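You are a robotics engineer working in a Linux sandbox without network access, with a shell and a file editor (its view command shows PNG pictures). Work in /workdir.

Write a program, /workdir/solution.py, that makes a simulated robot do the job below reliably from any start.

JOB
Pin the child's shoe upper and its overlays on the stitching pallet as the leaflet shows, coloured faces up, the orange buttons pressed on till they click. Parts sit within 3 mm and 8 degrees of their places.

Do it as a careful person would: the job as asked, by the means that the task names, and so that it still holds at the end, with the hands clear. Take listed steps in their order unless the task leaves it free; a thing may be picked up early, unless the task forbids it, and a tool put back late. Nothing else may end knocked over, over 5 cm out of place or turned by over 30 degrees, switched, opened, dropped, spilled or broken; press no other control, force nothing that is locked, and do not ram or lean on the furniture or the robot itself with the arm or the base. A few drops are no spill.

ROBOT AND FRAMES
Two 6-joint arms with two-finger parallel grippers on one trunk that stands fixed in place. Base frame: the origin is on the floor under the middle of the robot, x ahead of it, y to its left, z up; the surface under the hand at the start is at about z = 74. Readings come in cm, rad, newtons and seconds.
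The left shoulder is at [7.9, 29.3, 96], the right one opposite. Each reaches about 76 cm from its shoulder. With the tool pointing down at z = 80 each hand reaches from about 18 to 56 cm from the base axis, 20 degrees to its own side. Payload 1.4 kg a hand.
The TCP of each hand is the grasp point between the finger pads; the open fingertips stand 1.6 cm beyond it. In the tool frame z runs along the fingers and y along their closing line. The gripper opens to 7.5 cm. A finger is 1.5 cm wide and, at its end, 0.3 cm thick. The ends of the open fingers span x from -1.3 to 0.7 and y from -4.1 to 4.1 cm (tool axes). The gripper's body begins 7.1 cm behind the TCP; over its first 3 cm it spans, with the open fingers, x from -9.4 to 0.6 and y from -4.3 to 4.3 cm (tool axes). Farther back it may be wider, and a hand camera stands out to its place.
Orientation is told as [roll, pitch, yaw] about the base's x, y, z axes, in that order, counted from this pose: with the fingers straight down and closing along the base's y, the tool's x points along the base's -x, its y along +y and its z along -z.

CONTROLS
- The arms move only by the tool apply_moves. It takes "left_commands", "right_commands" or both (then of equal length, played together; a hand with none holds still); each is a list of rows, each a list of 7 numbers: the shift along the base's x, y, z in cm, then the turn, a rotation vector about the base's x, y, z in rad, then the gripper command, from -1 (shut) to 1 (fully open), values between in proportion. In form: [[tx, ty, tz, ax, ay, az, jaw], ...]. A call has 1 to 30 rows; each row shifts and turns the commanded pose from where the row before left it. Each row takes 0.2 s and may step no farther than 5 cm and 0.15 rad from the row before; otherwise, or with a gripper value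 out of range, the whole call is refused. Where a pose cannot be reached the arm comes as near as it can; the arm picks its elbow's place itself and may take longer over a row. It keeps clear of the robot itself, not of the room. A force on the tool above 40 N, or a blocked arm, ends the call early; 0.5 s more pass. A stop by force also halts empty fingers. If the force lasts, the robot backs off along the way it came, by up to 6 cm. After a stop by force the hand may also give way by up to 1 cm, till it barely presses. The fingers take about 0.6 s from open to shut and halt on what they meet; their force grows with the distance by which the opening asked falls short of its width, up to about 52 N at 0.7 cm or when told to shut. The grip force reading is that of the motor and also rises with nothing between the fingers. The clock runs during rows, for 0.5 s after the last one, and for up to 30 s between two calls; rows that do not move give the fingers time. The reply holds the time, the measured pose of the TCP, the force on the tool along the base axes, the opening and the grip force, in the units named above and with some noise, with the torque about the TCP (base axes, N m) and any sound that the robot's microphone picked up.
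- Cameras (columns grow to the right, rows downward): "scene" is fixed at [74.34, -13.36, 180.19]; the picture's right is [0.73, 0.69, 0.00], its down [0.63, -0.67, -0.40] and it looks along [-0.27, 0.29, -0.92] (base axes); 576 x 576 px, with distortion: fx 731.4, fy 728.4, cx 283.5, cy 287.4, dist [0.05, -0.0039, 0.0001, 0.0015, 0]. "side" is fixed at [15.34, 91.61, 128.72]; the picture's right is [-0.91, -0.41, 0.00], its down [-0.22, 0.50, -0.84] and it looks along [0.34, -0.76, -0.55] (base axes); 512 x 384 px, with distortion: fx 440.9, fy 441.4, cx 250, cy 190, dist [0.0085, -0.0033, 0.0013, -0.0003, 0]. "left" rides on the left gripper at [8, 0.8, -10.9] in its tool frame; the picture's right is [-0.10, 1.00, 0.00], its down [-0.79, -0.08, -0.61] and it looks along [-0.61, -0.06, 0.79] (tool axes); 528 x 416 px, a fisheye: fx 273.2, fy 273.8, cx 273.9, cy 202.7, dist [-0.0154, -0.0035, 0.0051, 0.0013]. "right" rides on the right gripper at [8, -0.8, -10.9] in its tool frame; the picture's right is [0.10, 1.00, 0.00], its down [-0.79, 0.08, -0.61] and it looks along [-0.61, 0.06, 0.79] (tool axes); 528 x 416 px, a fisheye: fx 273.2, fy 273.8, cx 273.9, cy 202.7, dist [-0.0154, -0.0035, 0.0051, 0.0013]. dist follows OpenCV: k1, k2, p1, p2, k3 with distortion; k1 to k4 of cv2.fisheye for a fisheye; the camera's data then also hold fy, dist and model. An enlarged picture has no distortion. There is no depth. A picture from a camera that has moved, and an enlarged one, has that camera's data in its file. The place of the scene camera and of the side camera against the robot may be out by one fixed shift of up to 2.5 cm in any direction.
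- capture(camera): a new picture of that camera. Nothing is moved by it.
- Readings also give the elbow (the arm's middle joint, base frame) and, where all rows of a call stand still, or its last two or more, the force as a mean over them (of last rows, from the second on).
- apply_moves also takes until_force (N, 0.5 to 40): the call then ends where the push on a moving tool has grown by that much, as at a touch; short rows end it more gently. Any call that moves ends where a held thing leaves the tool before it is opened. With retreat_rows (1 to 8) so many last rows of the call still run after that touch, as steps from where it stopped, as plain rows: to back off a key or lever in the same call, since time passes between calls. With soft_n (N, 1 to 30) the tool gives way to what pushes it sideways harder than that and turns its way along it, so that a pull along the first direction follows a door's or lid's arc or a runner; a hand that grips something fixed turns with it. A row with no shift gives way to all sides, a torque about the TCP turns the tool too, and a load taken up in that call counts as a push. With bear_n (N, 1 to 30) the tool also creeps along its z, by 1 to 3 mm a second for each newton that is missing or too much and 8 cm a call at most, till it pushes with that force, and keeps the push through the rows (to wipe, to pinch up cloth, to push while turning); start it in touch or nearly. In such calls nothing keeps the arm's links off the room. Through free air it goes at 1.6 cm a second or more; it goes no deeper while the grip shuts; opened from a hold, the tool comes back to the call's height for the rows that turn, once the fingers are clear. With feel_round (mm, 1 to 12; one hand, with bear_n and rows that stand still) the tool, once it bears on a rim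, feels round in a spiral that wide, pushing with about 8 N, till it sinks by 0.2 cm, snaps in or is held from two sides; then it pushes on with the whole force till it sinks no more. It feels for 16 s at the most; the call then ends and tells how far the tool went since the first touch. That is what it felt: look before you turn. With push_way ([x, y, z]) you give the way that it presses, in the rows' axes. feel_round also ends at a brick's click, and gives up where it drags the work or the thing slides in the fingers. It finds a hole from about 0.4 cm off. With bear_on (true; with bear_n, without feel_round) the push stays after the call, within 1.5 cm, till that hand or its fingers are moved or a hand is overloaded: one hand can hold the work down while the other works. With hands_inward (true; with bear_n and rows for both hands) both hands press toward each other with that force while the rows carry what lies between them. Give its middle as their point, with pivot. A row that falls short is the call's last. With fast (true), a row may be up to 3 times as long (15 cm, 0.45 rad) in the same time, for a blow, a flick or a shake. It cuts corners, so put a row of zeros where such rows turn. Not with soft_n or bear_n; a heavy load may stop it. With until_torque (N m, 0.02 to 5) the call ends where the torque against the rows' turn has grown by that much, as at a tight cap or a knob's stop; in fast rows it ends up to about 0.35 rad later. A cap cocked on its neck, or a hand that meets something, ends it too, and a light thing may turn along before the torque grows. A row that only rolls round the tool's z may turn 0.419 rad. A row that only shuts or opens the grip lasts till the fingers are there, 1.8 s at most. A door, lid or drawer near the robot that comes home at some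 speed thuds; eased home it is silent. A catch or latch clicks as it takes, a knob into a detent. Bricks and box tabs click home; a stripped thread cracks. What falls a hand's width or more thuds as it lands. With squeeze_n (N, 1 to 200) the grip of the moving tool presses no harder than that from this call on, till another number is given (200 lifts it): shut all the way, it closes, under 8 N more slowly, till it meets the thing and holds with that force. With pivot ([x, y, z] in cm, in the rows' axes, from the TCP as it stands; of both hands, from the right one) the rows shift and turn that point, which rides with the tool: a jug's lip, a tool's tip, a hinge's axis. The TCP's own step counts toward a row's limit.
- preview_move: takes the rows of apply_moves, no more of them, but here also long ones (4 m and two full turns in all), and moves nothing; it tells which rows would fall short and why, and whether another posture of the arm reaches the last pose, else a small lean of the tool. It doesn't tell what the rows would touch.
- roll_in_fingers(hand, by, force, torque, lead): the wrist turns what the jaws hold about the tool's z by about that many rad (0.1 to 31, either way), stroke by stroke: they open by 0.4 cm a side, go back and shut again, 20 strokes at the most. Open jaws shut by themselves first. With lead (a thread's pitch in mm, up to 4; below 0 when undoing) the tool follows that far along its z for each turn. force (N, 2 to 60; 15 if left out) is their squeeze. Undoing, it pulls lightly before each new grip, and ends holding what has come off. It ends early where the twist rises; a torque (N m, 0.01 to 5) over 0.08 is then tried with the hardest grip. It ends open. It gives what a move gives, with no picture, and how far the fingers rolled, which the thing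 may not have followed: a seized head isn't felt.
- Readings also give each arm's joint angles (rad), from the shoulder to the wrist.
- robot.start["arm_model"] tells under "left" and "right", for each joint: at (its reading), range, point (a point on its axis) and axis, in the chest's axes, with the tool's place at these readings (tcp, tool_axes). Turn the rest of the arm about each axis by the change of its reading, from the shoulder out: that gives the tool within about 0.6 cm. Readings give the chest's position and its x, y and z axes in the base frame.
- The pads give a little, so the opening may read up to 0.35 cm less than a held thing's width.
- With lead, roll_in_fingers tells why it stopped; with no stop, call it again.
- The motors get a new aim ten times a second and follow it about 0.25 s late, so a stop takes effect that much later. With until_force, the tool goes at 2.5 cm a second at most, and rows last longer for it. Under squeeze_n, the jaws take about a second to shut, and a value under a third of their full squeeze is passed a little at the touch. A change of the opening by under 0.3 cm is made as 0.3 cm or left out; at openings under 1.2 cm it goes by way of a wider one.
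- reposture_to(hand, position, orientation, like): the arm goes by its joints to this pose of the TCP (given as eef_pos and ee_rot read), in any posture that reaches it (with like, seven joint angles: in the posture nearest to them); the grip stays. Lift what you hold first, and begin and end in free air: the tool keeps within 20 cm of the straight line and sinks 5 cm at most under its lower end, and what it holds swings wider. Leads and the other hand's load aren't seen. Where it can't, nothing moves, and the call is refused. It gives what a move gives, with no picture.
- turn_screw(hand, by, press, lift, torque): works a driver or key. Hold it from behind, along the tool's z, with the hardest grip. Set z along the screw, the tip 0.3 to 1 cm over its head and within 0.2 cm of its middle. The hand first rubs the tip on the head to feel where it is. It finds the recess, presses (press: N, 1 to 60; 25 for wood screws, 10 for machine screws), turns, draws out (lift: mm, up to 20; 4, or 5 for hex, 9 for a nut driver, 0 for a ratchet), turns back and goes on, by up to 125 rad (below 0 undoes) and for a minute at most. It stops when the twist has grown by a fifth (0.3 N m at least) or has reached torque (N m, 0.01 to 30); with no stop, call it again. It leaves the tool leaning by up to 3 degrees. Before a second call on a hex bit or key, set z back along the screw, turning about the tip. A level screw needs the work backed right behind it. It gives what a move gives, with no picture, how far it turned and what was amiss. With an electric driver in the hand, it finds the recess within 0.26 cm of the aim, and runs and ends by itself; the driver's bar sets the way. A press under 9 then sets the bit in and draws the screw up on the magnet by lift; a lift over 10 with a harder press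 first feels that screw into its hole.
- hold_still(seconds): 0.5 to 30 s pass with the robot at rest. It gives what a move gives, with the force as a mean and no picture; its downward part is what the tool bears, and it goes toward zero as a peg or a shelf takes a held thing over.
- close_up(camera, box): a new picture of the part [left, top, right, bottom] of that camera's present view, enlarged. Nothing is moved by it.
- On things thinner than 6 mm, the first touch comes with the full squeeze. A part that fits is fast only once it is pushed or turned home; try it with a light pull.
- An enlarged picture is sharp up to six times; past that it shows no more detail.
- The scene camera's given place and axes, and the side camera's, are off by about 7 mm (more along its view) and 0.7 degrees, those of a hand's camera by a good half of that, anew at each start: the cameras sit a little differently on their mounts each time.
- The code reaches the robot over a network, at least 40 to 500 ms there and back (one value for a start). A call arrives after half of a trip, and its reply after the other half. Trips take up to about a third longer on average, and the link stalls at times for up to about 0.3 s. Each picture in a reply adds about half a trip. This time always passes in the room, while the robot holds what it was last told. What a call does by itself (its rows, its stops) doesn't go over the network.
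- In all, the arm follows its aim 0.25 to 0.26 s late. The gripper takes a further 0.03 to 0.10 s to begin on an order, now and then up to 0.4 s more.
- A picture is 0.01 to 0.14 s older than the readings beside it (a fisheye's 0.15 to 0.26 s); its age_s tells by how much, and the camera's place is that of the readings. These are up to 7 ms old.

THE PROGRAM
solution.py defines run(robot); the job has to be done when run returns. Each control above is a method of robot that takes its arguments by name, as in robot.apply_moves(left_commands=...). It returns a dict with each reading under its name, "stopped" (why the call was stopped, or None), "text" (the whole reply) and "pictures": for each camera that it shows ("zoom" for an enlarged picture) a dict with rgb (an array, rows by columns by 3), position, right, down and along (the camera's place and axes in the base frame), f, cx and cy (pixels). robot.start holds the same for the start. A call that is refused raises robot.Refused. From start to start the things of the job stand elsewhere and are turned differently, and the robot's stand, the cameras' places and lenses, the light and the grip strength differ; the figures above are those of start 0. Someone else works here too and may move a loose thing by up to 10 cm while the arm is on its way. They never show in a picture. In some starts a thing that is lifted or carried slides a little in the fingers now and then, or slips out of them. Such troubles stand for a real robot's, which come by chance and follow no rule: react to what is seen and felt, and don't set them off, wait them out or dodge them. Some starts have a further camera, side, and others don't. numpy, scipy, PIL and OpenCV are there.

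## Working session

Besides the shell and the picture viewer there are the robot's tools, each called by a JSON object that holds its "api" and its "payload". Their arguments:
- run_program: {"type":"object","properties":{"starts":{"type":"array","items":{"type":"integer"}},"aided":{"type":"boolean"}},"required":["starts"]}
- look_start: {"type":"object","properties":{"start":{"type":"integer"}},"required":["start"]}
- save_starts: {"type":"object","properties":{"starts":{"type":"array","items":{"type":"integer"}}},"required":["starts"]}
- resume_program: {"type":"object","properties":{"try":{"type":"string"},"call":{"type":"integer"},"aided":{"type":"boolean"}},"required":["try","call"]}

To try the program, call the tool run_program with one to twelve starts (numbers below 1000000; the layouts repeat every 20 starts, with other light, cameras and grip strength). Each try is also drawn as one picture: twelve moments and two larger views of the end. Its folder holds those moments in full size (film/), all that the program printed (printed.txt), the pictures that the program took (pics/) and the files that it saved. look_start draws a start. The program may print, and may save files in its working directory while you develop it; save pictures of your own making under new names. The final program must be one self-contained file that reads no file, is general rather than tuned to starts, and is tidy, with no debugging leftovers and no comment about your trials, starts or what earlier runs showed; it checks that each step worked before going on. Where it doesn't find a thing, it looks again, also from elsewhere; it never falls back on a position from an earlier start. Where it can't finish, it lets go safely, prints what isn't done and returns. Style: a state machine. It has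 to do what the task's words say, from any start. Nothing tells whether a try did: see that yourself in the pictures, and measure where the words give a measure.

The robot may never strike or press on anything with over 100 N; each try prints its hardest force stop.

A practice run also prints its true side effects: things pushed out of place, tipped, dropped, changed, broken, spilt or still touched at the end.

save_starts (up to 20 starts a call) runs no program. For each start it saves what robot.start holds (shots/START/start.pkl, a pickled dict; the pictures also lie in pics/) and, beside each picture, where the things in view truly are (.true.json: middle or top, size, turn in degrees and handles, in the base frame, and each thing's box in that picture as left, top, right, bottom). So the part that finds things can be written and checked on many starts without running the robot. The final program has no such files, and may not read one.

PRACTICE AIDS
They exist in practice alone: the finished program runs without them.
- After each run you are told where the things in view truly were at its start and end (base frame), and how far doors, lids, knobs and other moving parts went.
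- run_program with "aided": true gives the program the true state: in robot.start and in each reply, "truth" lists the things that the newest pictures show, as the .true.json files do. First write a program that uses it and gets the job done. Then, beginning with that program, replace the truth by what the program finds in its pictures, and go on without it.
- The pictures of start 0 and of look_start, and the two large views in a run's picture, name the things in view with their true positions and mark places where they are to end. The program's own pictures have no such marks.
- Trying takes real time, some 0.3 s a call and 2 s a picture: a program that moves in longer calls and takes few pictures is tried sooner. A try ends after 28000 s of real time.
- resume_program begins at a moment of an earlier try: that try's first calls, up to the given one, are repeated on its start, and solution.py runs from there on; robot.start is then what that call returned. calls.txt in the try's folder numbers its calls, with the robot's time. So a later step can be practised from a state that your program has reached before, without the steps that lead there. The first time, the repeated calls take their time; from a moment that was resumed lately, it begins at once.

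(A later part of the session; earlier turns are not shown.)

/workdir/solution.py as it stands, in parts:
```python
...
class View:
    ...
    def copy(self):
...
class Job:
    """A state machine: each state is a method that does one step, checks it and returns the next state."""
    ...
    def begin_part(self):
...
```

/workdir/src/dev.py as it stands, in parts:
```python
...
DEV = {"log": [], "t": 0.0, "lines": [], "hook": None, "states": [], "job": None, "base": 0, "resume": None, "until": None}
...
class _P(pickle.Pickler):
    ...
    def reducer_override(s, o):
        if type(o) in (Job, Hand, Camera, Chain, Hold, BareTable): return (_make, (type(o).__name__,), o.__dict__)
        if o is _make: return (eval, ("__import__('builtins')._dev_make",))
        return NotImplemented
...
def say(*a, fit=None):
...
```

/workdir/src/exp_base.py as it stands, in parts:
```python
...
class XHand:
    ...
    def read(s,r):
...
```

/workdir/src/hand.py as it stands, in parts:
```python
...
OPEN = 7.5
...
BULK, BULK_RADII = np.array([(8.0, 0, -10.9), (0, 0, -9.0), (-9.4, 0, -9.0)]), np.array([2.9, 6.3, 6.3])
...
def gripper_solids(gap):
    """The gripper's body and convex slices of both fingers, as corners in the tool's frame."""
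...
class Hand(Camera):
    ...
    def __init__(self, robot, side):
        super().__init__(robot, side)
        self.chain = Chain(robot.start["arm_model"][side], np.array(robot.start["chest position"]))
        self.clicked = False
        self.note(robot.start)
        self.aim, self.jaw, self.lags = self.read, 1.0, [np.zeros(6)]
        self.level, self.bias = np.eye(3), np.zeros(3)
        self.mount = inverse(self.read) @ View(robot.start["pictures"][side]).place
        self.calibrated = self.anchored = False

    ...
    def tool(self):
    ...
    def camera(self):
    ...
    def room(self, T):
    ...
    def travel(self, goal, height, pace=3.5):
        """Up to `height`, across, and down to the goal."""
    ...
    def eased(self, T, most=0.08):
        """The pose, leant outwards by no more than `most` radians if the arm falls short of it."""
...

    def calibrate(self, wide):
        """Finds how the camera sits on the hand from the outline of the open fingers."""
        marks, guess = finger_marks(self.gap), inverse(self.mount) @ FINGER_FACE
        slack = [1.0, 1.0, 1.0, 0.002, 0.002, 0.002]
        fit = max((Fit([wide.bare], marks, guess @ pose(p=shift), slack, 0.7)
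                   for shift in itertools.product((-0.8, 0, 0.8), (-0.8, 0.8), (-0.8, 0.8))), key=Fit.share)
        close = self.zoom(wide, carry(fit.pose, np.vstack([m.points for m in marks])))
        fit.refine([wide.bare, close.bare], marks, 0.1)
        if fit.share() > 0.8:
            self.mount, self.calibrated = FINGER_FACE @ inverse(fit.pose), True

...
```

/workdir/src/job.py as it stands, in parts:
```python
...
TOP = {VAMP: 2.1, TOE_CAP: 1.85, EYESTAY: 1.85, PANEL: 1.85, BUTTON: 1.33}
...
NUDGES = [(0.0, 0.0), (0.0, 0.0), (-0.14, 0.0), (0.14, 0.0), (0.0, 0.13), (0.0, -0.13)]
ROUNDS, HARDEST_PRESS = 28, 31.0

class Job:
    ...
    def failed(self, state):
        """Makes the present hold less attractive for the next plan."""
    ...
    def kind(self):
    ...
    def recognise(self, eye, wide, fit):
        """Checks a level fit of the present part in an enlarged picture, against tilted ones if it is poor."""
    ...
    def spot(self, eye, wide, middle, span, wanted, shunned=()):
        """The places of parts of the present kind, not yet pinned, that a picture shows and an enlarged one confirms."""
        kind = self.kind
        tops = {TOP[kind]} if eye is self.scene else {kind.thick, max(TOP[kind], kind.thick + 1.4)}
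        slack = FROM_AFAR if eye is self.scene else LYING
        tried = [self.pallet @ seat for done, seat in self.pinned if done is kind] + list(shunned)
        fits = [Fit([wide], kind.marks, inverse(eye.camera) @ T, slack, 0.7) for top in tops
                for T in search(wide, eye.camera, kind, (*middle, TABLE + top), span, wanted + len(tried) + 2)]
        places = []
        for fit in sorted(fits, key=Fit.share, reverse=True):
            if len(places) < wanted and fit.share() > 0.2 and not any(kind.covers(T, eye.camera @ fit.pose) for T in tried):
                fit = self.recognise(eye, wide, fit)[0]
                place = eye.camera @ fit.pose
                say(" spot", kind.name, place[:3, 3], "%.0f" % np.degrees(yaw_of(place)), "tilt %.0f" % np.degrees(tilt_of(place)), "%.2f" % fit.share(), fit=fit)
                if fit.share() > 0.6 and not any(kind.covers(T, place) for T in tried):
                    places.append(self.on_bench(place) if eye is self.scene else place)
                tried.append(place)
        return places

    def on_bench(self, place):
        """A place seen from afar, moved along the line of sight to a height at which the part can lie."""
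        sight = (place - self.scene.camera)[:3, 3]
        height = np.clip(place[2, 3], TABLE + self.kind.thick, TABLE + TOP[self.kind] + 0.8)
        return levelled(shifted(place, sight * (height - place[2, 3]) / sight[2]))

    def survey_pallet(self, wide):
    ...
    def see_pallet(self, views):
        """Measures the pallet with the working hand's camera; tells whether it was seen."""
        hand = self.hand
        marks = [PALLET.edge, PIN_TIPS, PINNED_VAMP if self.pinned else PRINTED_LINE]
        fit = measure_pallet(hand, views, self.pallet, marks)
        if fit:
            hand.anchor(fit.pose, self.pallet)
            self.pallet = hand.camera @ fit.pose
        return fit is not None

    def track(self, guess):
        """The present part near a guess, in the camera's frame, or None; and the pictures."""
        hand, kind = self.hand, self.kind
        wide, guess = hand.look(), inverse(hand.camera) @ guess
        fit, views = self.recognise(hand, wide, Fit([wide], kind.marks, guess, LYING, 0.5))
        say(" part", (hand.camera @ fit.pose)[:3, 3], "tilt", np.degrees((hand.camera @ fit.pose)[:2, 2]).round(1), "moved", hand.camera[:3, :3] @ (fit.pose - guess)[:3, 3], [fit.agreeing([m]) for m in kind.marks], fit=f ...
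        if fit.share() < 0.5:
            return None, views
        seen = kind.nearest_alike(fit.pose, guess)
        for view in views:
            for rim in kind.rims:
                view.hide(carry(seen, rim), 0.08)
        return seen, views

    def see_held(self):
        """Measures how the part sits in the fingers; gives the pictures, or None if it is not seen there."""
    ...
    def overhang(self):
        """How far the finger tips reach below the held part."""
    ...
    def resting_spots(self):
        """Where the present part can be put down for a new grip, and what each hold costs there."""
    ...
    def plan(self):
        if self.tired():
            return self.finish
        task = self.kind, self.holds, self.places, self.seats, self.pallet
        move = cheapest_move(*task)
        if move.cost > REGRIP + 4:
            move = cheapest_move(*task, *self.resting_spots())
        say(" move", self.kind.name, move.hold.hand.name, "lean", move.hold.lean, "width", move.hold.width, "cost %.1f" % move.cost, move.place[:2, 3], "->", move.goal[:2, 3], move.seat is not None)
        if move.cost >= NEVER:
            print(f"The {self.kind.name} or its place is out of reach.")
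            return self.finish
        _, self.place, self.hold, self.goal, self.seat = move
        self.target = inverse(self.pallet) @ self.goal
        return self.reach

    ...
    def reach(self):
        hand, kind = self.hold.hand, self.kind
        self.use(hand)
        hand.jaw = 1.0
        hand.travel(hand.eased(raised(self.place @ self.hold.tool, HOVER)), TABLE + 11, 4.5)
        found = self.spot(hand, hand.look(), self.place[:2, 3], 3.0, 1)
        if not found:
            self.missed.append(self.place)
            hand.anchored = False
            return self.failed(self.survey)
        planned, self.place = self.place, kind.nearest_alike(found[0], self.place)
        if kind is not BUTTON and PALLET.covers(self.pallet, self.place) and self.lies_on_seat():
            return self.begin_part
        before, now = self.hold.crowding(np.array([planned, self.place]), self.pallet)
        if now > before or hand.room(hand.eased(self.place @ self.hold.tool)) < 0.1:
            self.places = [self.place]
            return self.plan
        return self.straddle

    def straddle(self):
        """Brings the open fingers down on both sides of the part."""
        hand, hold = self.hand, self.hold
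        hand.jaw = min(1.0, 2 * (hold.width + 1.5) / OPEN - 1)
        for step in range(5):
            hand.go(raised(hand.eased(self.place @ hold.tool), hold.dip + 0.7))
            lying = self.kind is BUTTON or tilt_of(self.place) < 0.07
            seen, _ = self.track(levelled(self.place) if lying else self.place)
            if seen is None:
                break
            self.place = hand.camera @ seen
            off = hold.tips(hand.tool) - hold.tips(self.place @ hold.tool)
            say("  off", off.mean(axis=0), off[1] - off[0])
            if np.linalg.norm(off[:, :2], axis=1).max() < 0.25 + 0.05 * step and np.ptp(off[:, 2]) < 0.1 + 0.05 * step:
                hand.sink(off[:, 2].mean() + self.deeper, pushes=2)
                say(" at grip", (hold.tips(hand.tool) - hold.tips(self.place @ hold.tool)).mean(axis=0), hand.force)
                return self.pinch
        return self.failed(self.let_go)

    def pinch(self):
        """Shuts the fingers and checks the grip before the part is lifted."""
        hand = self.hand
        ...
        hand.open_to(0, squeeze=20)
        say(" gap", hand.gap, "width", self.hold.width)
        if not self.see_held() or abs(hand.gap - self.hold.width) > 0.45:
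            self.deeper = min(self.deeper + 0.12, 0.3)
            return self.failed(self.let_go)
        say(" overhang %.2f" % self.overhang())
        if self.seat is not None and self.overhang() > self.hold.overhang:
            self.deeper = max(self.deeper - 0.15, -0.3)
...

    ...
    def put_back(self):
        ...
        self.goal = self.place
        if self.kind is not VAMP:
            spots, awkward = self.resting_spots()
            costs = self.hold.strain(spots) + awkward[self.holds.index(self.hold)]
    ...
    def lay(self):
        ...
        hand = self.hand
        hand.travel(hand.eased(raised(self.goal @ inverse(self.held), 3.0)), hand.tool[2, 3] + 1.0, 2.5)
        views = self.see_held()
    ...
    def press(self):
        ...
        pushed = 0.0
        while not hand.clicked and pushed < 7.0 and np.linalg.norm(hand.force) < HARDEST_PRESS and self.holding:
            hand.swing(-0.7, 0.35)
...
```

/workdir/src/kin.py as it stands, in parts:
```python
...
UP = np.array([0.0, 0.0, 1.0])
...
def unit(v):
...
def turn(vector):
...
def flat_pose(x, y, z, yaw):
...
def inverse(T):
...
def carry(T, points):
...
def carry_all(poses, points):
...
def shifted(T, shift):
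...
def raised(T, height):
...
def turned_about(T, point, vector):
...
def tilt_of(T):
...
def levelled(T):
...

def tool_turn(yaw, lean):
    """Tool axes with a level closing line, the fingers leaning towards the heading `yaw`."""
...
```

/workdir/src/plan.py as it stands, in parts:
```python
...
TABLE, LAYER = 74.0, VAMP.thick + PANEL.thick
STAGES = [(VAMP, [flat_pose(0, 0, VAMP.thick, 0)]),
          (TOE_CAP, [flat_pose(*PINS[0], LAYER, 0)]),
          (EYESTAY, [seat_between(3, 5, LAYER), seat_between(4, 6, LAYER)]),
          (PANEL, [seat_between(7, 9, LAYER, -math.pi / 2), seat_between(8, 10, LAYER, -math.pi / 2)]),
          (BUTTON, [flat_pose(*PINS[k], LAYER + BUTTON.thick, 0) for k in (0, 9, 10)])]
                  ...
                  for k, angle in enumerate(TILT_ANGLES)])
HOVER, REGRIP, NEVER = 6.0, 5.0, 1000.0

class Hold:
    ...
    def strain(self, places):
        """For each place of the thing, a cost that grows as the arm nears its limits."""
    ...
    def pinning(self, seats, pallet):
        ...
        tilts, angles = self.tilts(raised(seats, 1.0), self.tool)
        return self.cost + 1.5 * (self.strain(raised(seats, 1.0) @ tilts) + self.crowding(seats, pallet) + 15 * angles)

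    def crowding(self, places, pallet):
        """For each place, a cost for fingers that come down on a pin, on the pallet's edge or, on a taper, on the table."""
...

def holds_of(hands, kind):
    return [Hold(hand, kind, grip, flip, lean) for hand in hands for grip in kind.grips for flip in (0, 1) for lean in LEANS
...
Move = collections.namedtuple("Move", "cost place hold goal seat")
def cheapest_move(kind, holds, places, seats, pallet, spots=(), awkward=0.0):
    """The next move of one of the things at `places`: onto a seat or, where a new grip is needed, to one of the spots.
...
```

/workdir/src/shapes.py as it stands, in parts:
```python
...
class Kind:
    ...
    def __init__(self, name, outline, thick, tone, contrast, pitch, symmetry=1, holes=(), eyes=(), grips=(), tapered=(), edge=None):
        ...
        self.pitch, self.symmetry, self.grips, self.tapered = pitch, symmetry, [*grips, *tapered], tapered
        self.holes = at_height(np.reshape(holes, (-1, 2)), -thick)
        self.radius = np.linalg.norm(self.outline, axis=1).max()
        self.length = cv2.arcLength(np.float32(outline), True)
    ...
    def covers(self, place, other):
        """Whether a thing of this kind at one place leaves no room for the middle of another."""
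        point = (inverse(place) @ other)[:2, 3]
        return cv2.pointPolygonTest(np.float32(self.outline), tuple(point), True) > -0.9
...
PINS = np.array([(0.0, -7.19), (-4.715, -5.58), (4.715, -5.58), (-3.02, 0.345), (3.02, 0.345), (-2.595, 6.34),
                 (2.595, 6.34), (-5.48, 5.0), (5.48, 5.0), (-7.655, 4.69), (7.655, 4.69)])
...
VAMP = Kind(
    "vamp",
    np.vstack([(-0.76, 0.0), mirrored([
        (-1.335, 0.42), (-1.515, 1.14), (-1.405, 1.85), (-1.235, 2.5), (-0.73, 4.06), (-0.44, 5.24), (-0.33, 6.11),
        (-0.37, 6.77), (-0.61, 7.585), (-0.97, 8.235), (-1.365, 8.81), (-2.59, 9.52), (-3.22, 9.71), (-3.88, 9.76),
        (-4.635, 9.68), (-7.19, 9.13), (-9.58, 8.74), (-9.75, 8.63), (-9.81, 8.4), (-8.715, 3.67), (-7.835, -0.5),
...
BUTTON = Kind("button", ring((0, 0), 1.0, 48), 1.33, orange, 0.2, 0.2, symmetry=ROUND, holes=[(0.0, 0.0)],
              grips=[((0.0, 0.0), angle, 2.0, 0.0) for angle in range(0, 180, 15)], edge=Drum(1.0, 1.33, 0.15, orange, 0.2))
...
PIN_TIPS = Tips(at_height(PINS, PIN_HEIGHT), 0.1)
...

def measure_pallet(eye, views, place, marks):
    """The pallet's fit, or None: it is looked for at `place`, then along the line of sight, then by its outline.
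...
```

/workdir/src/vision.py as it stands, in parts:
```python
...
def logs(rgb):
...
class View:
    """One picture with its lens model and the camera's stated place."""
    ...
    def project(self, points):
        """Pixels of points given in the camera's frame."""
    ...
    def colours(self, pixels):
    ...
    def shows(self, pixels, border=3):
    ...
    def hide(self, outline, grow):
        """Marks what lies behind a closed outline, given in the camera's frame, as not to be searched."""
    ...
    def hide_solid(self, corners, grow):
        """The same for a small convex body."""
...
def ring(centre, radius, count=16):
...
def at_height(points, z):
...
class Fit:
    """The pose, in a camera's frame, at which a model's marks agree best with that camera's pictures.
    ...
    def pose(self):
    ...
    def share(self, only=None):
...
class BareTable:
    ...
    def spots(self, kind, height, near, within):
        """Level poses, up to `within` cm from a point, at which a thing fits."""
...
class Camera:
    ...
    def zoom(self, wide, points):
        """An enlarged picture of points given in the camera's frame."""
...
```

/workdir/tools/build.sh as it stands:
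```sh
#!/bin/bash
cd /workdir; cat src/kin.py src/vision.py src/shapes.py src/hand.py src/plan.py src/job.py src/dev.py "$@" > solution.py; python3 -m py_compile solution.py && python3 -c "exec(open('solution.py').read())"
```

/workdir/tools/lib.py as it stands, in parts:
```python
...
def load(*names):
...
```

```bash
cd /workdir && python3 - <<'E'
import re
def sub(f,a,b,n=1):
    s=open(f).read(); assert s.count(a)>=1,(f,a); assert n!=1 or s.count(a)==1,(f,a,s.count(a)); open(f,'w').write(s.replace(a,b))
K,V,S,H,P,J='src/kin.py','src/vision.py','src/shapes.py','src/hand.py','src/plan.py','src/job.py'
sub(K,'''def tool_turn(''','''def rested(T):
    """The pose with its z axis turned to the nearest of upright, level and upside down."""
    tilt = tilt_of(T)
    return turned_about(T, T[:3, 3], unit(np.cross(UP, T[:3, 2]) + 1e-9) * (round(2 * tilt / math.pi) * math.pi / 2 - tilt))


def tool_turn(''')
sub(S,'''        self.holes = at_height(np.reshape(holes, (-1, 2)), -thick)
''','''        self.holes, self.middle = at_height(np.reshape(holes, (-1, 2)), -thick), -UP * thick / 2
''')
sub(S,"point = (inverse(place) @ other)[:2, 3]","point = (inverse(levelled(place)) @ other)[:2, 3]")
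sub(S,'''def measure_pallet(''','''def button_pose(camera, views, fit):
    """The pose of a button that may also lie on its side or upside down, or None if the thing fitted is no button."""
    def score(rival):
        place = camera @ rival.pose
        return rival.share() - 0.12 * (tilt_of(inverse(place) @ rested(place)) > 0.15)

    def face(radius):
        return views[-1].colours(views[-1].project(carry(fit.pose, at_height(ring((0, 0), radius), -BUTTON.thick * (facing < 0))))[None])[0]

    if score(fit) < 0.8:
        middle = carry(camera @ fit.pose, BUTTON.middle)
        sides = [flat_pose(*middle, k * math.pi / 6) @ pose(turn([math.pi / 2, 0, 0])) @ pose(p=-BUTTON.middle) for k in range(12)]
        slack = [0.7, 0.7, 0.7, 0.03, 0.3, 0.03]
        fit = max([fit] + [Fit(views, BUTTON.marks, inverse(camera) @ T, slack, 0.5, BUTTON.middle) for T in sides], key=score)
    facing = unit(inverse(fit.pose)[:3, 3] - BUTTON.middle)[2]
    hole = np.percentile(face(0.13)[:, 0], 25) < 0.75 * np.median(face(0.55)[:, 0])
    say("  button %.2f facing %.2f hole %.2f blue %.2f" % (score(fit), facing, np.percentile(face(0.13)[:, 0], 25) / np.median(face(0.55)[:, 0]), np.median(logs(face(0.55))[2])), "axis", (camera @ fit.pose)[:3, 2], fit=fit)
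    if score(fit) < 0.68 or np.median(logs(face(0.55))[2]) > -0.28:
        return None
    if abs(facing) > 0.3 and hole != (facing < 0):
        return fit.pose @ turned_about(np.eye(4), BUTTON.middle, (0, math.pi, 0))
    return fit.pose


def measure_pallet(''')
# hand: field of sight
sub(H,'''        self.mount = inverse(self.read) @ View(robot.start["pictures"][side]).place
''','''        self.field = View(robot.start["pictures"][side])
        self.mount = inverse(self.read) @ self.field.place
        for corners in gripper_solids(2.0):
            self.field.hide_solid(carry(inverse(self.mount), corners), 0.4)
''')
sub(H,'''    def calibrate(self, wide):''','''    def sees(self, tools, points):
        """For each tool pose, how many of the points the camera has in sight beside nearly shut fingers."""
        return self.field.shows(self.field.project(carry_all(np.linalg.inv(tools @ self.mount), points)), 15).sum(axis=-1)

    def calibrate(self, wide):''')
sub(P,'''        return self.cost + 1.5 * (self.strain(raised(seats, 1.0) @ tilts) + self.crowding(seats, pallet) + 15 * angles)
''','''        cost = self.cost + 1.5 * (self.strain(raised(seats, 1.0) @ tilts) + self.crowding(seats, pallet) + 15 * angles)
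        if self.kind is BUTTON:
            cost += 1.0 * (self.lean == 0) + 12 / (1 + self.hand.sees(raised(seats, 1.0) @ self.tool, carry(pallet, PIN_TIPS.points))) ** 2
        return cost
''')
sub(P,'''def holds_of(''','''class TippingHold(Hold):
    """A pinch across a fallen button at `place`, at one end of the range over which the fingers can lean."""

    def __init__(self, hand, place, heading, lean):
        self.hand, self.kind, self.lean, self.width, self.dip, self.cost, self.off_table = hand, BUTTON, lean, 2.0, 1.5, 0.0, 0.0
        self.depth = 1.15 if tilt_of(place) < 2.3 else 1.75
        middle = carry(place, BUTTON.middle)
        self.tool = inverse(place) @ self.round(flat_pose(*middle, heading), lean)
        self.fingers = carry(inverse(place) @ flat_pose(*middle, heading), list(itertools.product((-0.7, 0, 0.7), (-1.8, 1.8), (0,))))

    def round(self, middles, lean):
        """The tool's poses at this lean, for level poses that have the button's middle as their origin."""
        return middles @ pose(tool_turn(0, math.radians(lean))) @ pose(p=(-0.05, 0, -self.depth))


def holds_of(''')
s=open(P).read()+'''

def tipping_move(hands, place, pallet, table, spots):
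    """The move that takes a fallen button at one lean of the fingers and puts it down at another, so that it topples.

    A button that is upside down, or that can only be taken the wrong way round, needs further such moves.
    """
    axis, moves = place[:3, 2], []
    headings = math.atan2(axis[1], axis[0]) + np.arange(0, 6.2, math.pi if tilt_of(place) < 2.3 else math.pi / 6)
    middles = raised(spots, 1.05 - BUTTON.thick)
    for hand, heading, (first, last) in itertools.product(hands, headings, itertools.permutations(TIPPING_LEANS)):
        hold = TippingHold(hand, place, heading, first)
        goals = hold.round(middles, last) @ inverse(hold.tool)
        ends = hold.strain(goals) + hold.strain(hold.round(middles, first) @ inverse(hold.tool)).clip(0, 8) + 8.0 * (goals[:, 2, 2] < 0.5)
        ends += 6 / np.clip(table.room(spots[:, None, :3, 3]), 0.1, 4) + 3.0 * (table.room(carry_all(goals @ hold.tool, BULK[:1])) < 1)
        if len(goals):
            cost = hold.strain(place[None])[0] + hold.crowding(place[None], pallet)[0] + ends.min()
            moves.append(Move(cost, place, hold, goals[np.argmin(ends)], None))
    return min(moves, key=lambda move: move.cost, default=Move(NEVER, place, None, None, None))
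'''
open(P,'w').write(s)
sub(P,"HOVER, REGRIP, NEVER = 6.0, 5.0, 1000.0","TIPPING_LEANS = (-28, 40)\nHOVER, REGRIP, NEVER = 6.0, 5.0, 1000.0")
# job
sub(J,"ROUNDS, HARDEST_PRESS = 28, 31.0","ROUNDS, HARDEST_PRESS = 28, 18.0")
sub(J,"pushed < 7.0","pushed < 4.5")
sub(J,'''                fit = self.recognise(eye, wide, fit)[0]
                place = eye.camera @ fit.pose
''','''                fit, views = self.recognise(eye, wide, fit)
                seen = button_pose(eye.camera, views, fit) if kind is BUTTON else fit.pose if fit.share() > 0.6 else None
                place = eye.camera @ (fit.pose if seen is None else seen)
''')
sub(J,"                if fit.share() > 0.6 and not any(","                if seen is not None and not any(")
sub(J,'''        sight = (place - self.scene.camera)[:3, 3]
        height = np.clip(place[2, 3], TABLE + self.kind.thick, TABLE + TOP[self.kind] + 0.8)
        return levelled(shifted(place, sight * (height - place[2, 3]) / sight[2]))
''','''        middle, half = carry(place, self.kind.middle), self.kind.thick / 2
        sight = middle - self.scene.camera[:3, 3]
        height = np.clip(middle[2], TABLE + half, TABLE + TOP[self.kind] + 0.8 - half)
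        return rested(shifted(place, sight * (height - middle[2]) / sight[2]))
''')
sub(J,'''        fit = measure_pallet(hand, views, self.pallet, marks)
''','''        if self.holding and self.kind is BUTTON and self.seat is not None:
            views = views + self.pin_views(views[0])
        fit = measure_pallet(hand, views, self.pallet, marks)
''')
sub(J,'''    def track(self, guess):''','''    def pin_views(self, wide):
        """Enlarged pictures of the nearest pins to the left and to the right of the held part."""
        hand = self.hand
        nearest = PIN_TIPS.points[np.argsort(np.linalg.norm(PINS - self.target[:2, 3], axis=1))]
        pins = carry(inverse(hand.camera) @ self.pallet, nearest)
        pins = pins[wide.shows(wide.project(pins), 8)]
        left = carry(hand.mount, pins)[:, 1] < 0
        views = [hand.zoom(wide, pins[side][:3]) for side in (left, ~left) if side.any()]
        self.mask(views, inverse(hand.mount) @ self.held)
        return views

    def mask(self, views, seen):
        for view, rim in itertools.product(views, self.kind.rims):
            view.hide(carry(seen, rim), 0.08)

    def track(self, guess):''')
sub(J,'''        for view in views:
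            for rim in kind.rims:
                view.hide(carry(seen, rim), 0.08)
        return seen, views''','''        self.mask(views, seen)
        return seen, views''')
sub(J,'''        task = self.kind, self.holds, self.places, self.seats, self.pallet
        move = cheapest_move(*task)
        if move.cost > REGRIP + 4:
            move = cheapest_move(*task, *self.resting_spots())
        say(" move", self.kind.name, move.hold.hand.name, "lean", move.hold.lean, "width", move.hold.width, "cost %.1f" % move.cost, move.place[:2, 3], "->", move.goal[:2, 3], move.seat is not None)
        if move.cost >= NEVER:
            print(f"The {self.kind.name} or its place is out of reach.")
            return self.finish
''','''        upright = [place for place in self.places if tilt_of(place) < 1.0]
        if upright:
            task = self.kind, self.holds, upright, self.seats, self.pallet
            move = cheapest_move(*task)
            if move.cost > REGRIP + 4:
                move = cheapest_move(*task, *self.resting_spots())
        else:
            move = tipping_move(self.hands, self.places[0], self.pallet, self.table, self.resting_spots()[0])
        if move.cost >= NEVER:
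            print(f"The {self.kind.name} or its place is out of reach.")
            return self.finish
        say(" move", self.kind.name, move.hold.hand.name, "lean", move.hold.lean, "width", move.hold.width, "cost %.1f" % move.cost, move.place[:2, 3], "->", move.goal[:2, 3], move.seat is not None)
''')
sub(J,"        if now > before or hand.room(","        if now > before or planned[:3, 2] @ self.place[:3, 2] < 0.8 or hand.room(")
sub(J,"hand.jaw = min(1.0, 2 * (hold.width + 1.5) / OPEN - 1)","hand.jaw = min(1.0, 2 * (hold.width + (1.0 if self.deeper > 0 else 1.5)) / OPEN - 1)")
sub(J,"self.track(levelled(self.place) if lying","self.track(rested(self.place) if lying")
sub(J,'''        if not self.see_held() or abs(hand.gap - self.hold.width) > 0.45:
            self.deeper = min(self.deeper + 0.12, 0.3)
            return self.failed(self.let_go)
        say(" overhang %.2f" % self.overhang())
        if self.seat is not None and self.overhang() > self.hold.overhang:''','''        pinning = self.seat is not None
        if abs(hand.gap - self.hold.width) > 0.45 or pinning and not self.see_held():
            self.deeper = min(self.deeper + 0.12, 0.3)
            return self.failed(self.let_go)
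        say(" overhang %.2f" % self.overhang())
        if pinning and self.overhang() > self.hold.overhang:''')
sub(J,"        if self.kind is not VAMP:\n            spots","        if self.kind is not VAMP and self.seat is not None:\n            spots")
sub(J,"hand.travel(hand.eased(raised(self.goal @ inverse(self.held), 3.0)), hand.tool[2, 3] + 1.0, 2.5)","goal = self.goal @ inverse(self.held)\n        hand.travel(hand.eased(raised(goal, 3.0)), goal[2, 3] + (3.0 if self.kind is VAMP else 5.2), 2.5)")
sub('src/dev.py',"if type(o) in (Job, Hand, Camera, Chain, Hold, BareTable): return (_make, (type(o).__name__,), o.__dict__)","if type(o) is View: return (_make, ('View',), dict(o.__dict__, rgb=None))\n        if type(o) in (Job, Hand, Camera, Chain, Hold, TippingHold, BareTable): return (_make, (type(o).__name__,), o.__dict__)")
E
tools/build.sh; cat tools/plan3.py
```

```text
from plan1 import *
def awk(kind,holds,B,spots):
    S=np.array(spots); m=B.room(carry_all(S,kind.rims[0]))
    return np.array([np.where(B.room(carry_all(S,h.fingers))>0.4,0,NEVER) for h in holds])+0.6/np.clip(m,0.25,2)
for s in map(int,sys.argv[1:]):
    r=R(); r.start=pickle.load(open(f'shots/{s}/start.pkl','rb')); tr=json.load(open(f'shots/{s}/pics/000_scene.true.json'))['things']
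    hands=[Hand(r,k) for k in('left','right')]
    th=[(names[t['name']],true_pose(t)) for t in tr if t['name'] in names]
    pal=[p for k,p in th if k is PALLET][0]
    # bare map from truth boxes
    B=BareTable.__new__(BareTable); v=View(r.start['pictures']['scene'])
    grid=B.CORNER+B.PITCH*np.dstack(np.indices(B.SHAPE)); free=np.ones(B.SHAPE,np.uint8)
    edge={0:30,1:34.5,2:29.5,3:33.5,4:28,5:22,6:22,7:27,8:29,9:22,10:29.5,11:33,12:29,13:33,14:23,15:29,16:33,17:34,18:26,19:31}[s]
    free[grid[...,0]<edge]=0
    for t in tr:
        if t['foot_top_z'][0]>77 or t['foot_top_z'][1]<74.05: continue
        q=(grid-t['centre'][:2])@turn([0,0,np.radians(t['yaw'])])[:2,:2]
        sz=np.array(t['size'][:2])/2*(0.75 if t['name']=='mesh vamp' else 1)+0.7
        free[np.all(np.abs(q)<sz,axis=-1)]=0
    B.map=cv2.distanceTransform(np.pad(free,1),cv2.DIST_L2,5)[1:-1,1:-1]*B.PITCH
    out=[]; t0=time.time()
    for kind,seats in STAGES:
        H=holds_of(hands,kind); src=[p for k,p in th if k is kind]; seats=list(seats)
        n=0
        while src and n<7:
            n+=1
            m=cheapest_move(kind,H,src,seats,pal)
            if m.cost>9:
                if kind is VAMP:
                    spots=np.array([turned_about(src[0],src[0][:3,3],(0,0,a)) for a in np.radians(np.arange(10,360,10))]); A=0
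                else:
                    spots=B.spots(kind,74+kind.thick,(pal[0,3]-8,pal[1,3]/2),24); A=awk(kind,H,B,spots) if len(spots) else 0
                m=cheapest_move(kind,H,src,seats,pal,spots,A)
            out.append('%s:%s%d/%.0f'%(kind.name[:2],m.hold.hand.name[0],m.hold.lean,m.cost)+('' if m.seat is not None else '>(%.0f,%.0f)'%tuple(m.goal[:2,3])))
            src=[p for p in src if p is not m.place]
            if m.cost>=NEVER: break
            if m.seat is None: src.append(m.goal)
            else: seats=[q for q in seats if q is not m.seat]
    print(s,' '.join(out),'%.0fs'%(time.time()-t0),flush=True)
```

```bash
cd /workdir && sed -i 's/self.depth = 1.15 if tilt_of(place) < 2.3 else 1.75/self.depth = 1.15 if tilt_of(place) < 2.3 else 1.55/' src/plan.py && head -12 tools/plan1.py && cat > /tmp/t2.py <<'E'
from lib import *
import cv2
g={}; exec(compile(open('solution.py').read(),'solution.py','exec'),g); globals().update(g)
import pickle
old={}; exec(compile(open('runs/013_start114/solution.py').read(),'s','exec'),old)
st,log=pickle.load(open('runs/013_start114/rec.pkl','rb')); states=pickle.load(open('runs/013_start114/states.pkl','rb'))
un=lambda r: dict(r,pictures={k:dict(p,rgb=cv2.imdecode(p['rgb'],1)[...,::-1].copy()) for k,p in r['pictures'].items()})
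class R: pass
r=R(); r.start=un(st)
import builtins; builtins._dev_make=old['_make']
n0,name,blob=[s for s in states if s[0]==593][0]
j=old['load_job'](blob,r)
job=Job(r); job.pallet=j.pallet; job.table=object.__new__(BareTable); job.table.map=j.table.map
for a,b in zip(job.hands,j.hands): a.level,a.bias=b.level,b.bias
job.todo=job.todo[-3:]; job.begin_part()
t0=time.time(); spots=job.resting_spots()[0]; print(len(spots),time.time()-t0)
rng=np.random.default_rng(0)
for k in range(24):
    p=np.array([rng.uniform(28,60),rng.uniform(-10,35),75.0]); yaw=rng.uniform(0,6.28)
    T=flat_pose(*p,yaw)@pose(turn([math.pi/2*(1+(k%4==0)),0,0]))@pose(p=-BUTTON.middle); out=[]
    for n in range(5):
        t0=time.time(); m=tipping_move(job.hands,T,job.pallet,job.table,spots)
        if m.cost>=NEVER: out.append('NEVER'); break
        out.append('%s%d c%.0f (%.0f,%.0f) t%.0f'%(m.hold.hand.name[0],m.hold.lean,m.cost,*m.goal[:2,3],np.degrees(tilt_of(m.goal))))
        T=rested(m.goal)
        if tilt_of(T)<1: break
    print(p[:2].round(),out,'%.1fs'%(time.time()-t0))
E
tools/build.sh; PYTHONPATH=$PYTHONPATH:tools python3 /tmp/t2.py
```

```text
from lib import *
g=load('kin','vision','shapes','hand','plan'); globals().update(g)
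names={'stitching pallet':PALLET,'mesh vamp':VAMP,'toe cap':TOE_CAP,'eyestay':EYESTAY,'side panel':PANEL,'clamp button':BUTTON}
def true_pose(t):
    k=names[t['name']]; yaw=np.radians(t['yaw']+(90 if k is EYESTAY else 0))
    c=(k.outline.min(0)+k.outline.max(0))/2
    return flat_pose(*t['centre'][:2],75 if k is PALLET else t['foot_top_z'][1],yaw)@pose(p=(-c[0],-c[1],0))
class R: pass
if __name__=='__main__':
  for s in range(20):
    r=R(); r.start=pickle.load(open(f'shots/{s}/start.pkl','rb')); tr=json.load(open(f'shots/{s}/pics/000_scene.true.json'))['things']
    hands=[Hand(r,k) for k in('left','right')]
898 0.6655263900756836
[48.  2.] ['r40 c11 (29,-14) t112', 'r40 c4 (29,-13) t22'] 0.1s
[29. 27.] ['r40 c3 (29,-13) t22'] 0.1s
[47. 23.] ['l40 c3 (35,29) t22'] 0.1s
[58. 27.] ['l40 c12 (35,29) t158', 'l-28 c11 (28,14) t112', 'r40 c3 (29,-13) t22'] 0.1s
[55. -8.] ['r40 c11 (29,-14) t112', 'r40 c4 (29,-13) t22'] 0.1s
[34. 29.] ['l-28 c4 (35,29) t22'] 0.1s
[38.  9.] ['r40 c11 (29,-13) t22'] 0.1s
[32. 20.] ['l-28 c12 (35,29) t158', 'l-28 c11 (28,14) t112', 'r40 c3 (29,-13) t22'] 0.1s
[48.  7.] ['r40 c11 (29,-14) t112', 'r40 c4 (29,-13) t22'] 0.1s
[59. 21.] ['l40 c3 (35,29) t22'] 0.1s
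[50.  8.] ['l40 c19 (35,29) t158', 'l-28 c11 (28,14) t112', 'r40 c3 (29,-13) t22'] 0.1s
[51. 14.] ['l40 c19 (35,29) t158', 'l-28 c11 (28,14) t112', 'r40 c3 (29,-13) t22'] 0.1s
[44. 30.] ['l40 c11 (29,15) t112', 'l-28 c4 (35,29) t22'] 0.1s
[39. 16.] ['l-28 c4 (35,29) t22'] 0.1s
[47.  5.] ['l-28 c5 (35,29) t22'] 0.1s
[56.  0.] ['l40 c3 (35,29) t22'] 0.1s
[31. 27.] ['l-28 c11 (28,14) t112', 'r40 c3 (29,-13) t22'] 0.1s
[36. 29.] ['l-28 c4 (35,29) t22'] 0.1s
[39. -3.] ['l40 c3 (35,29) t22'] 0.1s
[53.  0.] ['r-28 c17 (29,-9) t22'] 0.1s
[41. -1.] ['l40 c11 (29,15) t112', 'l-28 c4 (35,29) t22'] 0.1s
[47.  3.] ['l40 c3 (35,29) t22'] 0.1s
[34. 32.] ['l-28 c4 (35,29) t22'] 0.1s
[31. 18.] ['r40 c3 (29,-13) t22'] 0.1s
```

```bash
cd /workdir && cat > /tmp/x_tip.py <<'E'
DEV["flip"] = 3
_bp = button_pose
def button_pose(camera, views, fit):
    T = _bp(camera, views, fit)
    return T if T is None or DEV["flip"] <= 0 else T @ turned_about(np.eye(4), BUTTON.middle, (0, math.pi, 0))
_sd, _pl = Job.set_down, Job.plan
def set_down(self):
    DEV["flip"] -= 1
    return _sd(self)
def plan(self):
    if DEV["flip"] > 0:
        self.places.sort(key=lambda T: tilt_of(T) * (1 if DEV["flip"] == 2 else -1) + 10 * (tilt_of(T) < 1))
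        self.places = self.places[:1]
    return _pl(self)
Job.set_down, Job.plan = set_down, plan
STAGES[:4] = []
E
tools/build.sh /tmp/x_tip.py
```

```text
(no output)
```

{"api": "run_program", "payload": {"starts": [120,121,123], "aided": true}}

```text
start 120: the program ran to its end; ended at 547 s after 300 calls; force stops 0; side effects: none; picture: runs/014_start120/film.png
truly, at the start (base frame, cm): stitching pallet middle [46.1, 23.2, 75.2], turned -90.0 degrees; mesh vamp middle [49.4, 48.4, 75.9], turned -96.0 degrees; toe cap middle [58.6, -0.8, 75.7], turned -91.0 degrees; eyestay middle [45.3, -0.6, 75.7], turned -1.0 degrees; side panel middle [51.1, 3.7, 75.7], turned 89.0 degrees; eyestay middle [40.3, -0.5, 75.7], turned -1.0 degrees; side panel middle [50.9, -5.1, 75.7], turned -91.0 degrees; clamp button middle [36.3, 49.6, 74.6], turned 86.0 degrees; clamp button middle [33.6, 0.9, 74.6], turned -170.0 degrees; clamp button middle [32.4, 6.6, 74.6], turned -66.0 degrees; last heel middle [40.5, -19.0, 77.0], turned -98.0 degrees; cleat middle [37.5, 68.4, 75.7], turned -90.0 degrees; vamp rest middle [48.9, 48.4, 74.8], turned -96.0 degrees; short stud middle [42.5, 68.4, 75.8], turned -90.0 degrees; short stud middle [37.5, 73.6, 75.8], turned -90.0 degrees; overlay board middle [49.8, -0.7, 74.8], turned -91.0 degrees
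truly, at the end (base frame, cm): stitching pallet middle [46.1, 23.2, 75.2], turned -90.0 degrees; mesh vamp middle [49.4, 48.4, 75.9], turned -96.0 degrees; toe cap middle [58.6, -0.8, 75.7], turned -91.0 degrees; eyestay middle [45.3, -0.6, 75.7], turned -1.0 degrees; side panel middle [51.1, 3.7, 75.7], turned 89.0 degrees; eyestay middle [40.3, -0.5, 75.7], turned -1.0 degrees; side panel middle [50.9, -5.1, 75.7], turned -91.0 degrees; clamp button middle [36.3, 49.6, 74.6], turned 86.0 degrees; clamp button middle [33.6, 0.9, 74.6], turned -170.0 degrees; clamp button middle [33.2, -10.7, 75.0], turned 6.0 degrees; thumb screw middle [38.0, -41.8, 77.3], turned -90.0 degrees; parts block middle [38.0, -39.0, 76.1], turned -90.0 degrees; last thimble middle [38.0, -36.2, 77.3], turned -90.0 degrees; last forepart middle [45.5, -59.2, 76.2], turned -86.0 degrees; stud block middle [47.5, 71.0, 74.7], turned -90.0 degrees
Not done: the button is not pinned.
Not done: the button is not pinned.
Not done: the button is not pinned.

start 121: the program ran to its end; ended at 2991 s after 1111 calls; force stops 1, the hardest at 40 N; side effects: none; picture: runs/014_start121/film.png
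truly, at the start (base frame, cm): stitching pallet middle [53.6, 6.2, 75.2], turned -88.0 degrees; mesh vamp middle [49.8, 34.5, 75.9], turned -80.0 degrees; toe cap middle [60.5, -16.9, 75.7], turned -92.0 degrees; eyestay middle [47.3, -16.4, 75.7], turned -2.0 degrees; side panel middle [53.2, -12.2, 75.7], turned 88.0 degrees; eyestay middle [42.3, -16.2, 75.7], turned -2.0 degrees; side panel middle [52.9, -21.0, 75.7], turned -92.0 degrees; clamp button middle [38.1, 1.6, 74.6], turned 103.0 degrees; clamp button middle [37.8, -4.7, 74.6], turned -99.0 degrees; clamp button middle [35.9, 27.5, 74.6], turned 147.0 degrees; cleat middle [42.5, 53.4, 75.7], turned -90.0 degrees; short stud middle [42.5, 58.6, 75.8], turned -90.0 degrees; short stud middle [47.5, 53.4, 75.8], turned -90.0 degrees; cleat middle [47.5, 58.6, 75.7], turned -90.0 degrees; cleat middle [52.5, 53.4, 75.7], turned -90.0 degrees; long stud middle [52.5, 58.6, 76.0], turned -90.0 degrees
truly, at the end (base frame, cm): stitching pallet middle [53.6, 6.2, 75.2], turned -88.0 degrees; mesh vamp middle [49.8, 34.5, 75.9], turned -80.0 degrees; toe cap middle [60.5, -16.9, 75.7], turned -92.0 degrees; eyestay middle [47.3, -16.4, 75.7], turned -2.0 degrees; side panel middle [53.2, -12.2, 75.7], turned 88.0 degrees; eyestay middle [42.3, -16.2, 75.7], turned -2.0 degrees; side panel middle [52.9, -21.0, 75.7], turned -92.0 degrees; clamp button middle [37.1, 16.6, 75.0], turned -55.0 degrees; clamp button middle [45.7, 21.1, 74.6], turned 1.0 degrees; clamp button middle [46.4, 6.0, 76.3], turned 13.0 degrees; thumb screw middle [43.0, -56.8, 77.3], turned -90.0 degrees; cleat middle [42.5, 53.4, 75.7], turned -90.0 degrees; short stud middle [42.5, 58.6, 75.8], turned -90.0 degrees; last thimble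 middle [43.0, -51.2, 77.3], turned -90.0 degrees; parts block middle [43.0, -54.0, 76.1], turned -90.0 degrees; short stud middle [47.5, 53.4, 75.8], turned -90.0 degrees
let_go was stopped: stopped in row 1 (left hand): the force on the tool passed its limit at 40 N (the readings are from after the stop); the commanded pose is now the measured one
Not done: the button is not pinned.
Not done: the button is not pinned.

start 123: the program ran to its end; ended at 3032 s after 1231 calls; force stops 0; side effects: none; picture: runs/014_start123/film.png
truly, at the start (base frame, cm): stitching pallet middle [52.4, 15.6, 75.2], turned -88.0 degrees; mesh vamp middle [56.6, 44.1, 75.9], turned -105.0 degrees; toe cap middle [60.4, -7.7, 75.7], turned -89.0 degrees; eyestay middle [47.1, -7.8, 75.7], turned 1.0 degrees; side panel middle [52.8, -3.4, 75.7], turned 91.0 degrees; eyestay middle [42.1, -7.9, 75.7], turned 1.0 degrees; side panel middle [52.9, -12.2, 75.7], turned -89.0 degrees; clamp button middle [41.4, 41.8, 74.6], turned 87.0 degrees; clamp button middle [58.1, 31.3, 74.6], turned -86.0 degrees; clamp button middle [34.6, 7.2, 74.6], turned -7.0 degrees; thumb screw middle [43.0, -46.8, 77.3], turned -90.0 degrees; last thimble middle [43.0, -41.2, 77.3], turned -90.0 degrees; parts block middle [43.0, -44.0, 76.1], turned -90.0 degrees; last heel middle [45.5, -24.0, 77.0], turned -98.0 degrees; vamp rest middle [56.1, 44.2, 74.8], turned -105.0 degrees; last stand middle [57.5, -44.0, 75.7], turned -180.0 degrees
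truly, at the end (base frame, cm): stitching pallet middle [52.4, 15.6, 75.2], turned -88.0 degrees; mesh vamp middle [56.6, 44.1, 75.9], turned -105.0 degrees; toe cap middle [60.4, -7.7, 75.7], turned -89.0 degrees; eyestay middle [47.1, -7.8, 75.7], turned 1.0 degrees; side panel middle [52.8, -3.4, 75.7], turned 91.0 degrees; eyestay middle [42.1, -7.9, 75.7], turned 1.0 degrees; side panel middle [52.9, -12.2, 75.7], turned -89.0 degrees; clamp button middle [36.2, 5.4, 74.6], turned -153.0 degrees; clamp button middle [36.1, 16.5, 74.6], turned -163.0 degrees; clamp button middle [45.2, 15.3, 76.3], turned -154.0 degrees; thumb screw middle [43.0, -46.8, 77.3], turned -90.0 degrees; cleat middle [42.5, 63.4, 75.7], turned -90.0 degrees; short stud middle [42.5, 68.6, 75.8], turned -90.0 degrees; parts block middle [43.0, -44.0, 76.1], turned -90.0 degrees; last thimble middle [43.0, -41.2, 77.3], turned -90.0 degrees
Not done: the button is not pinned.
Not done: the button is not pinned.
```

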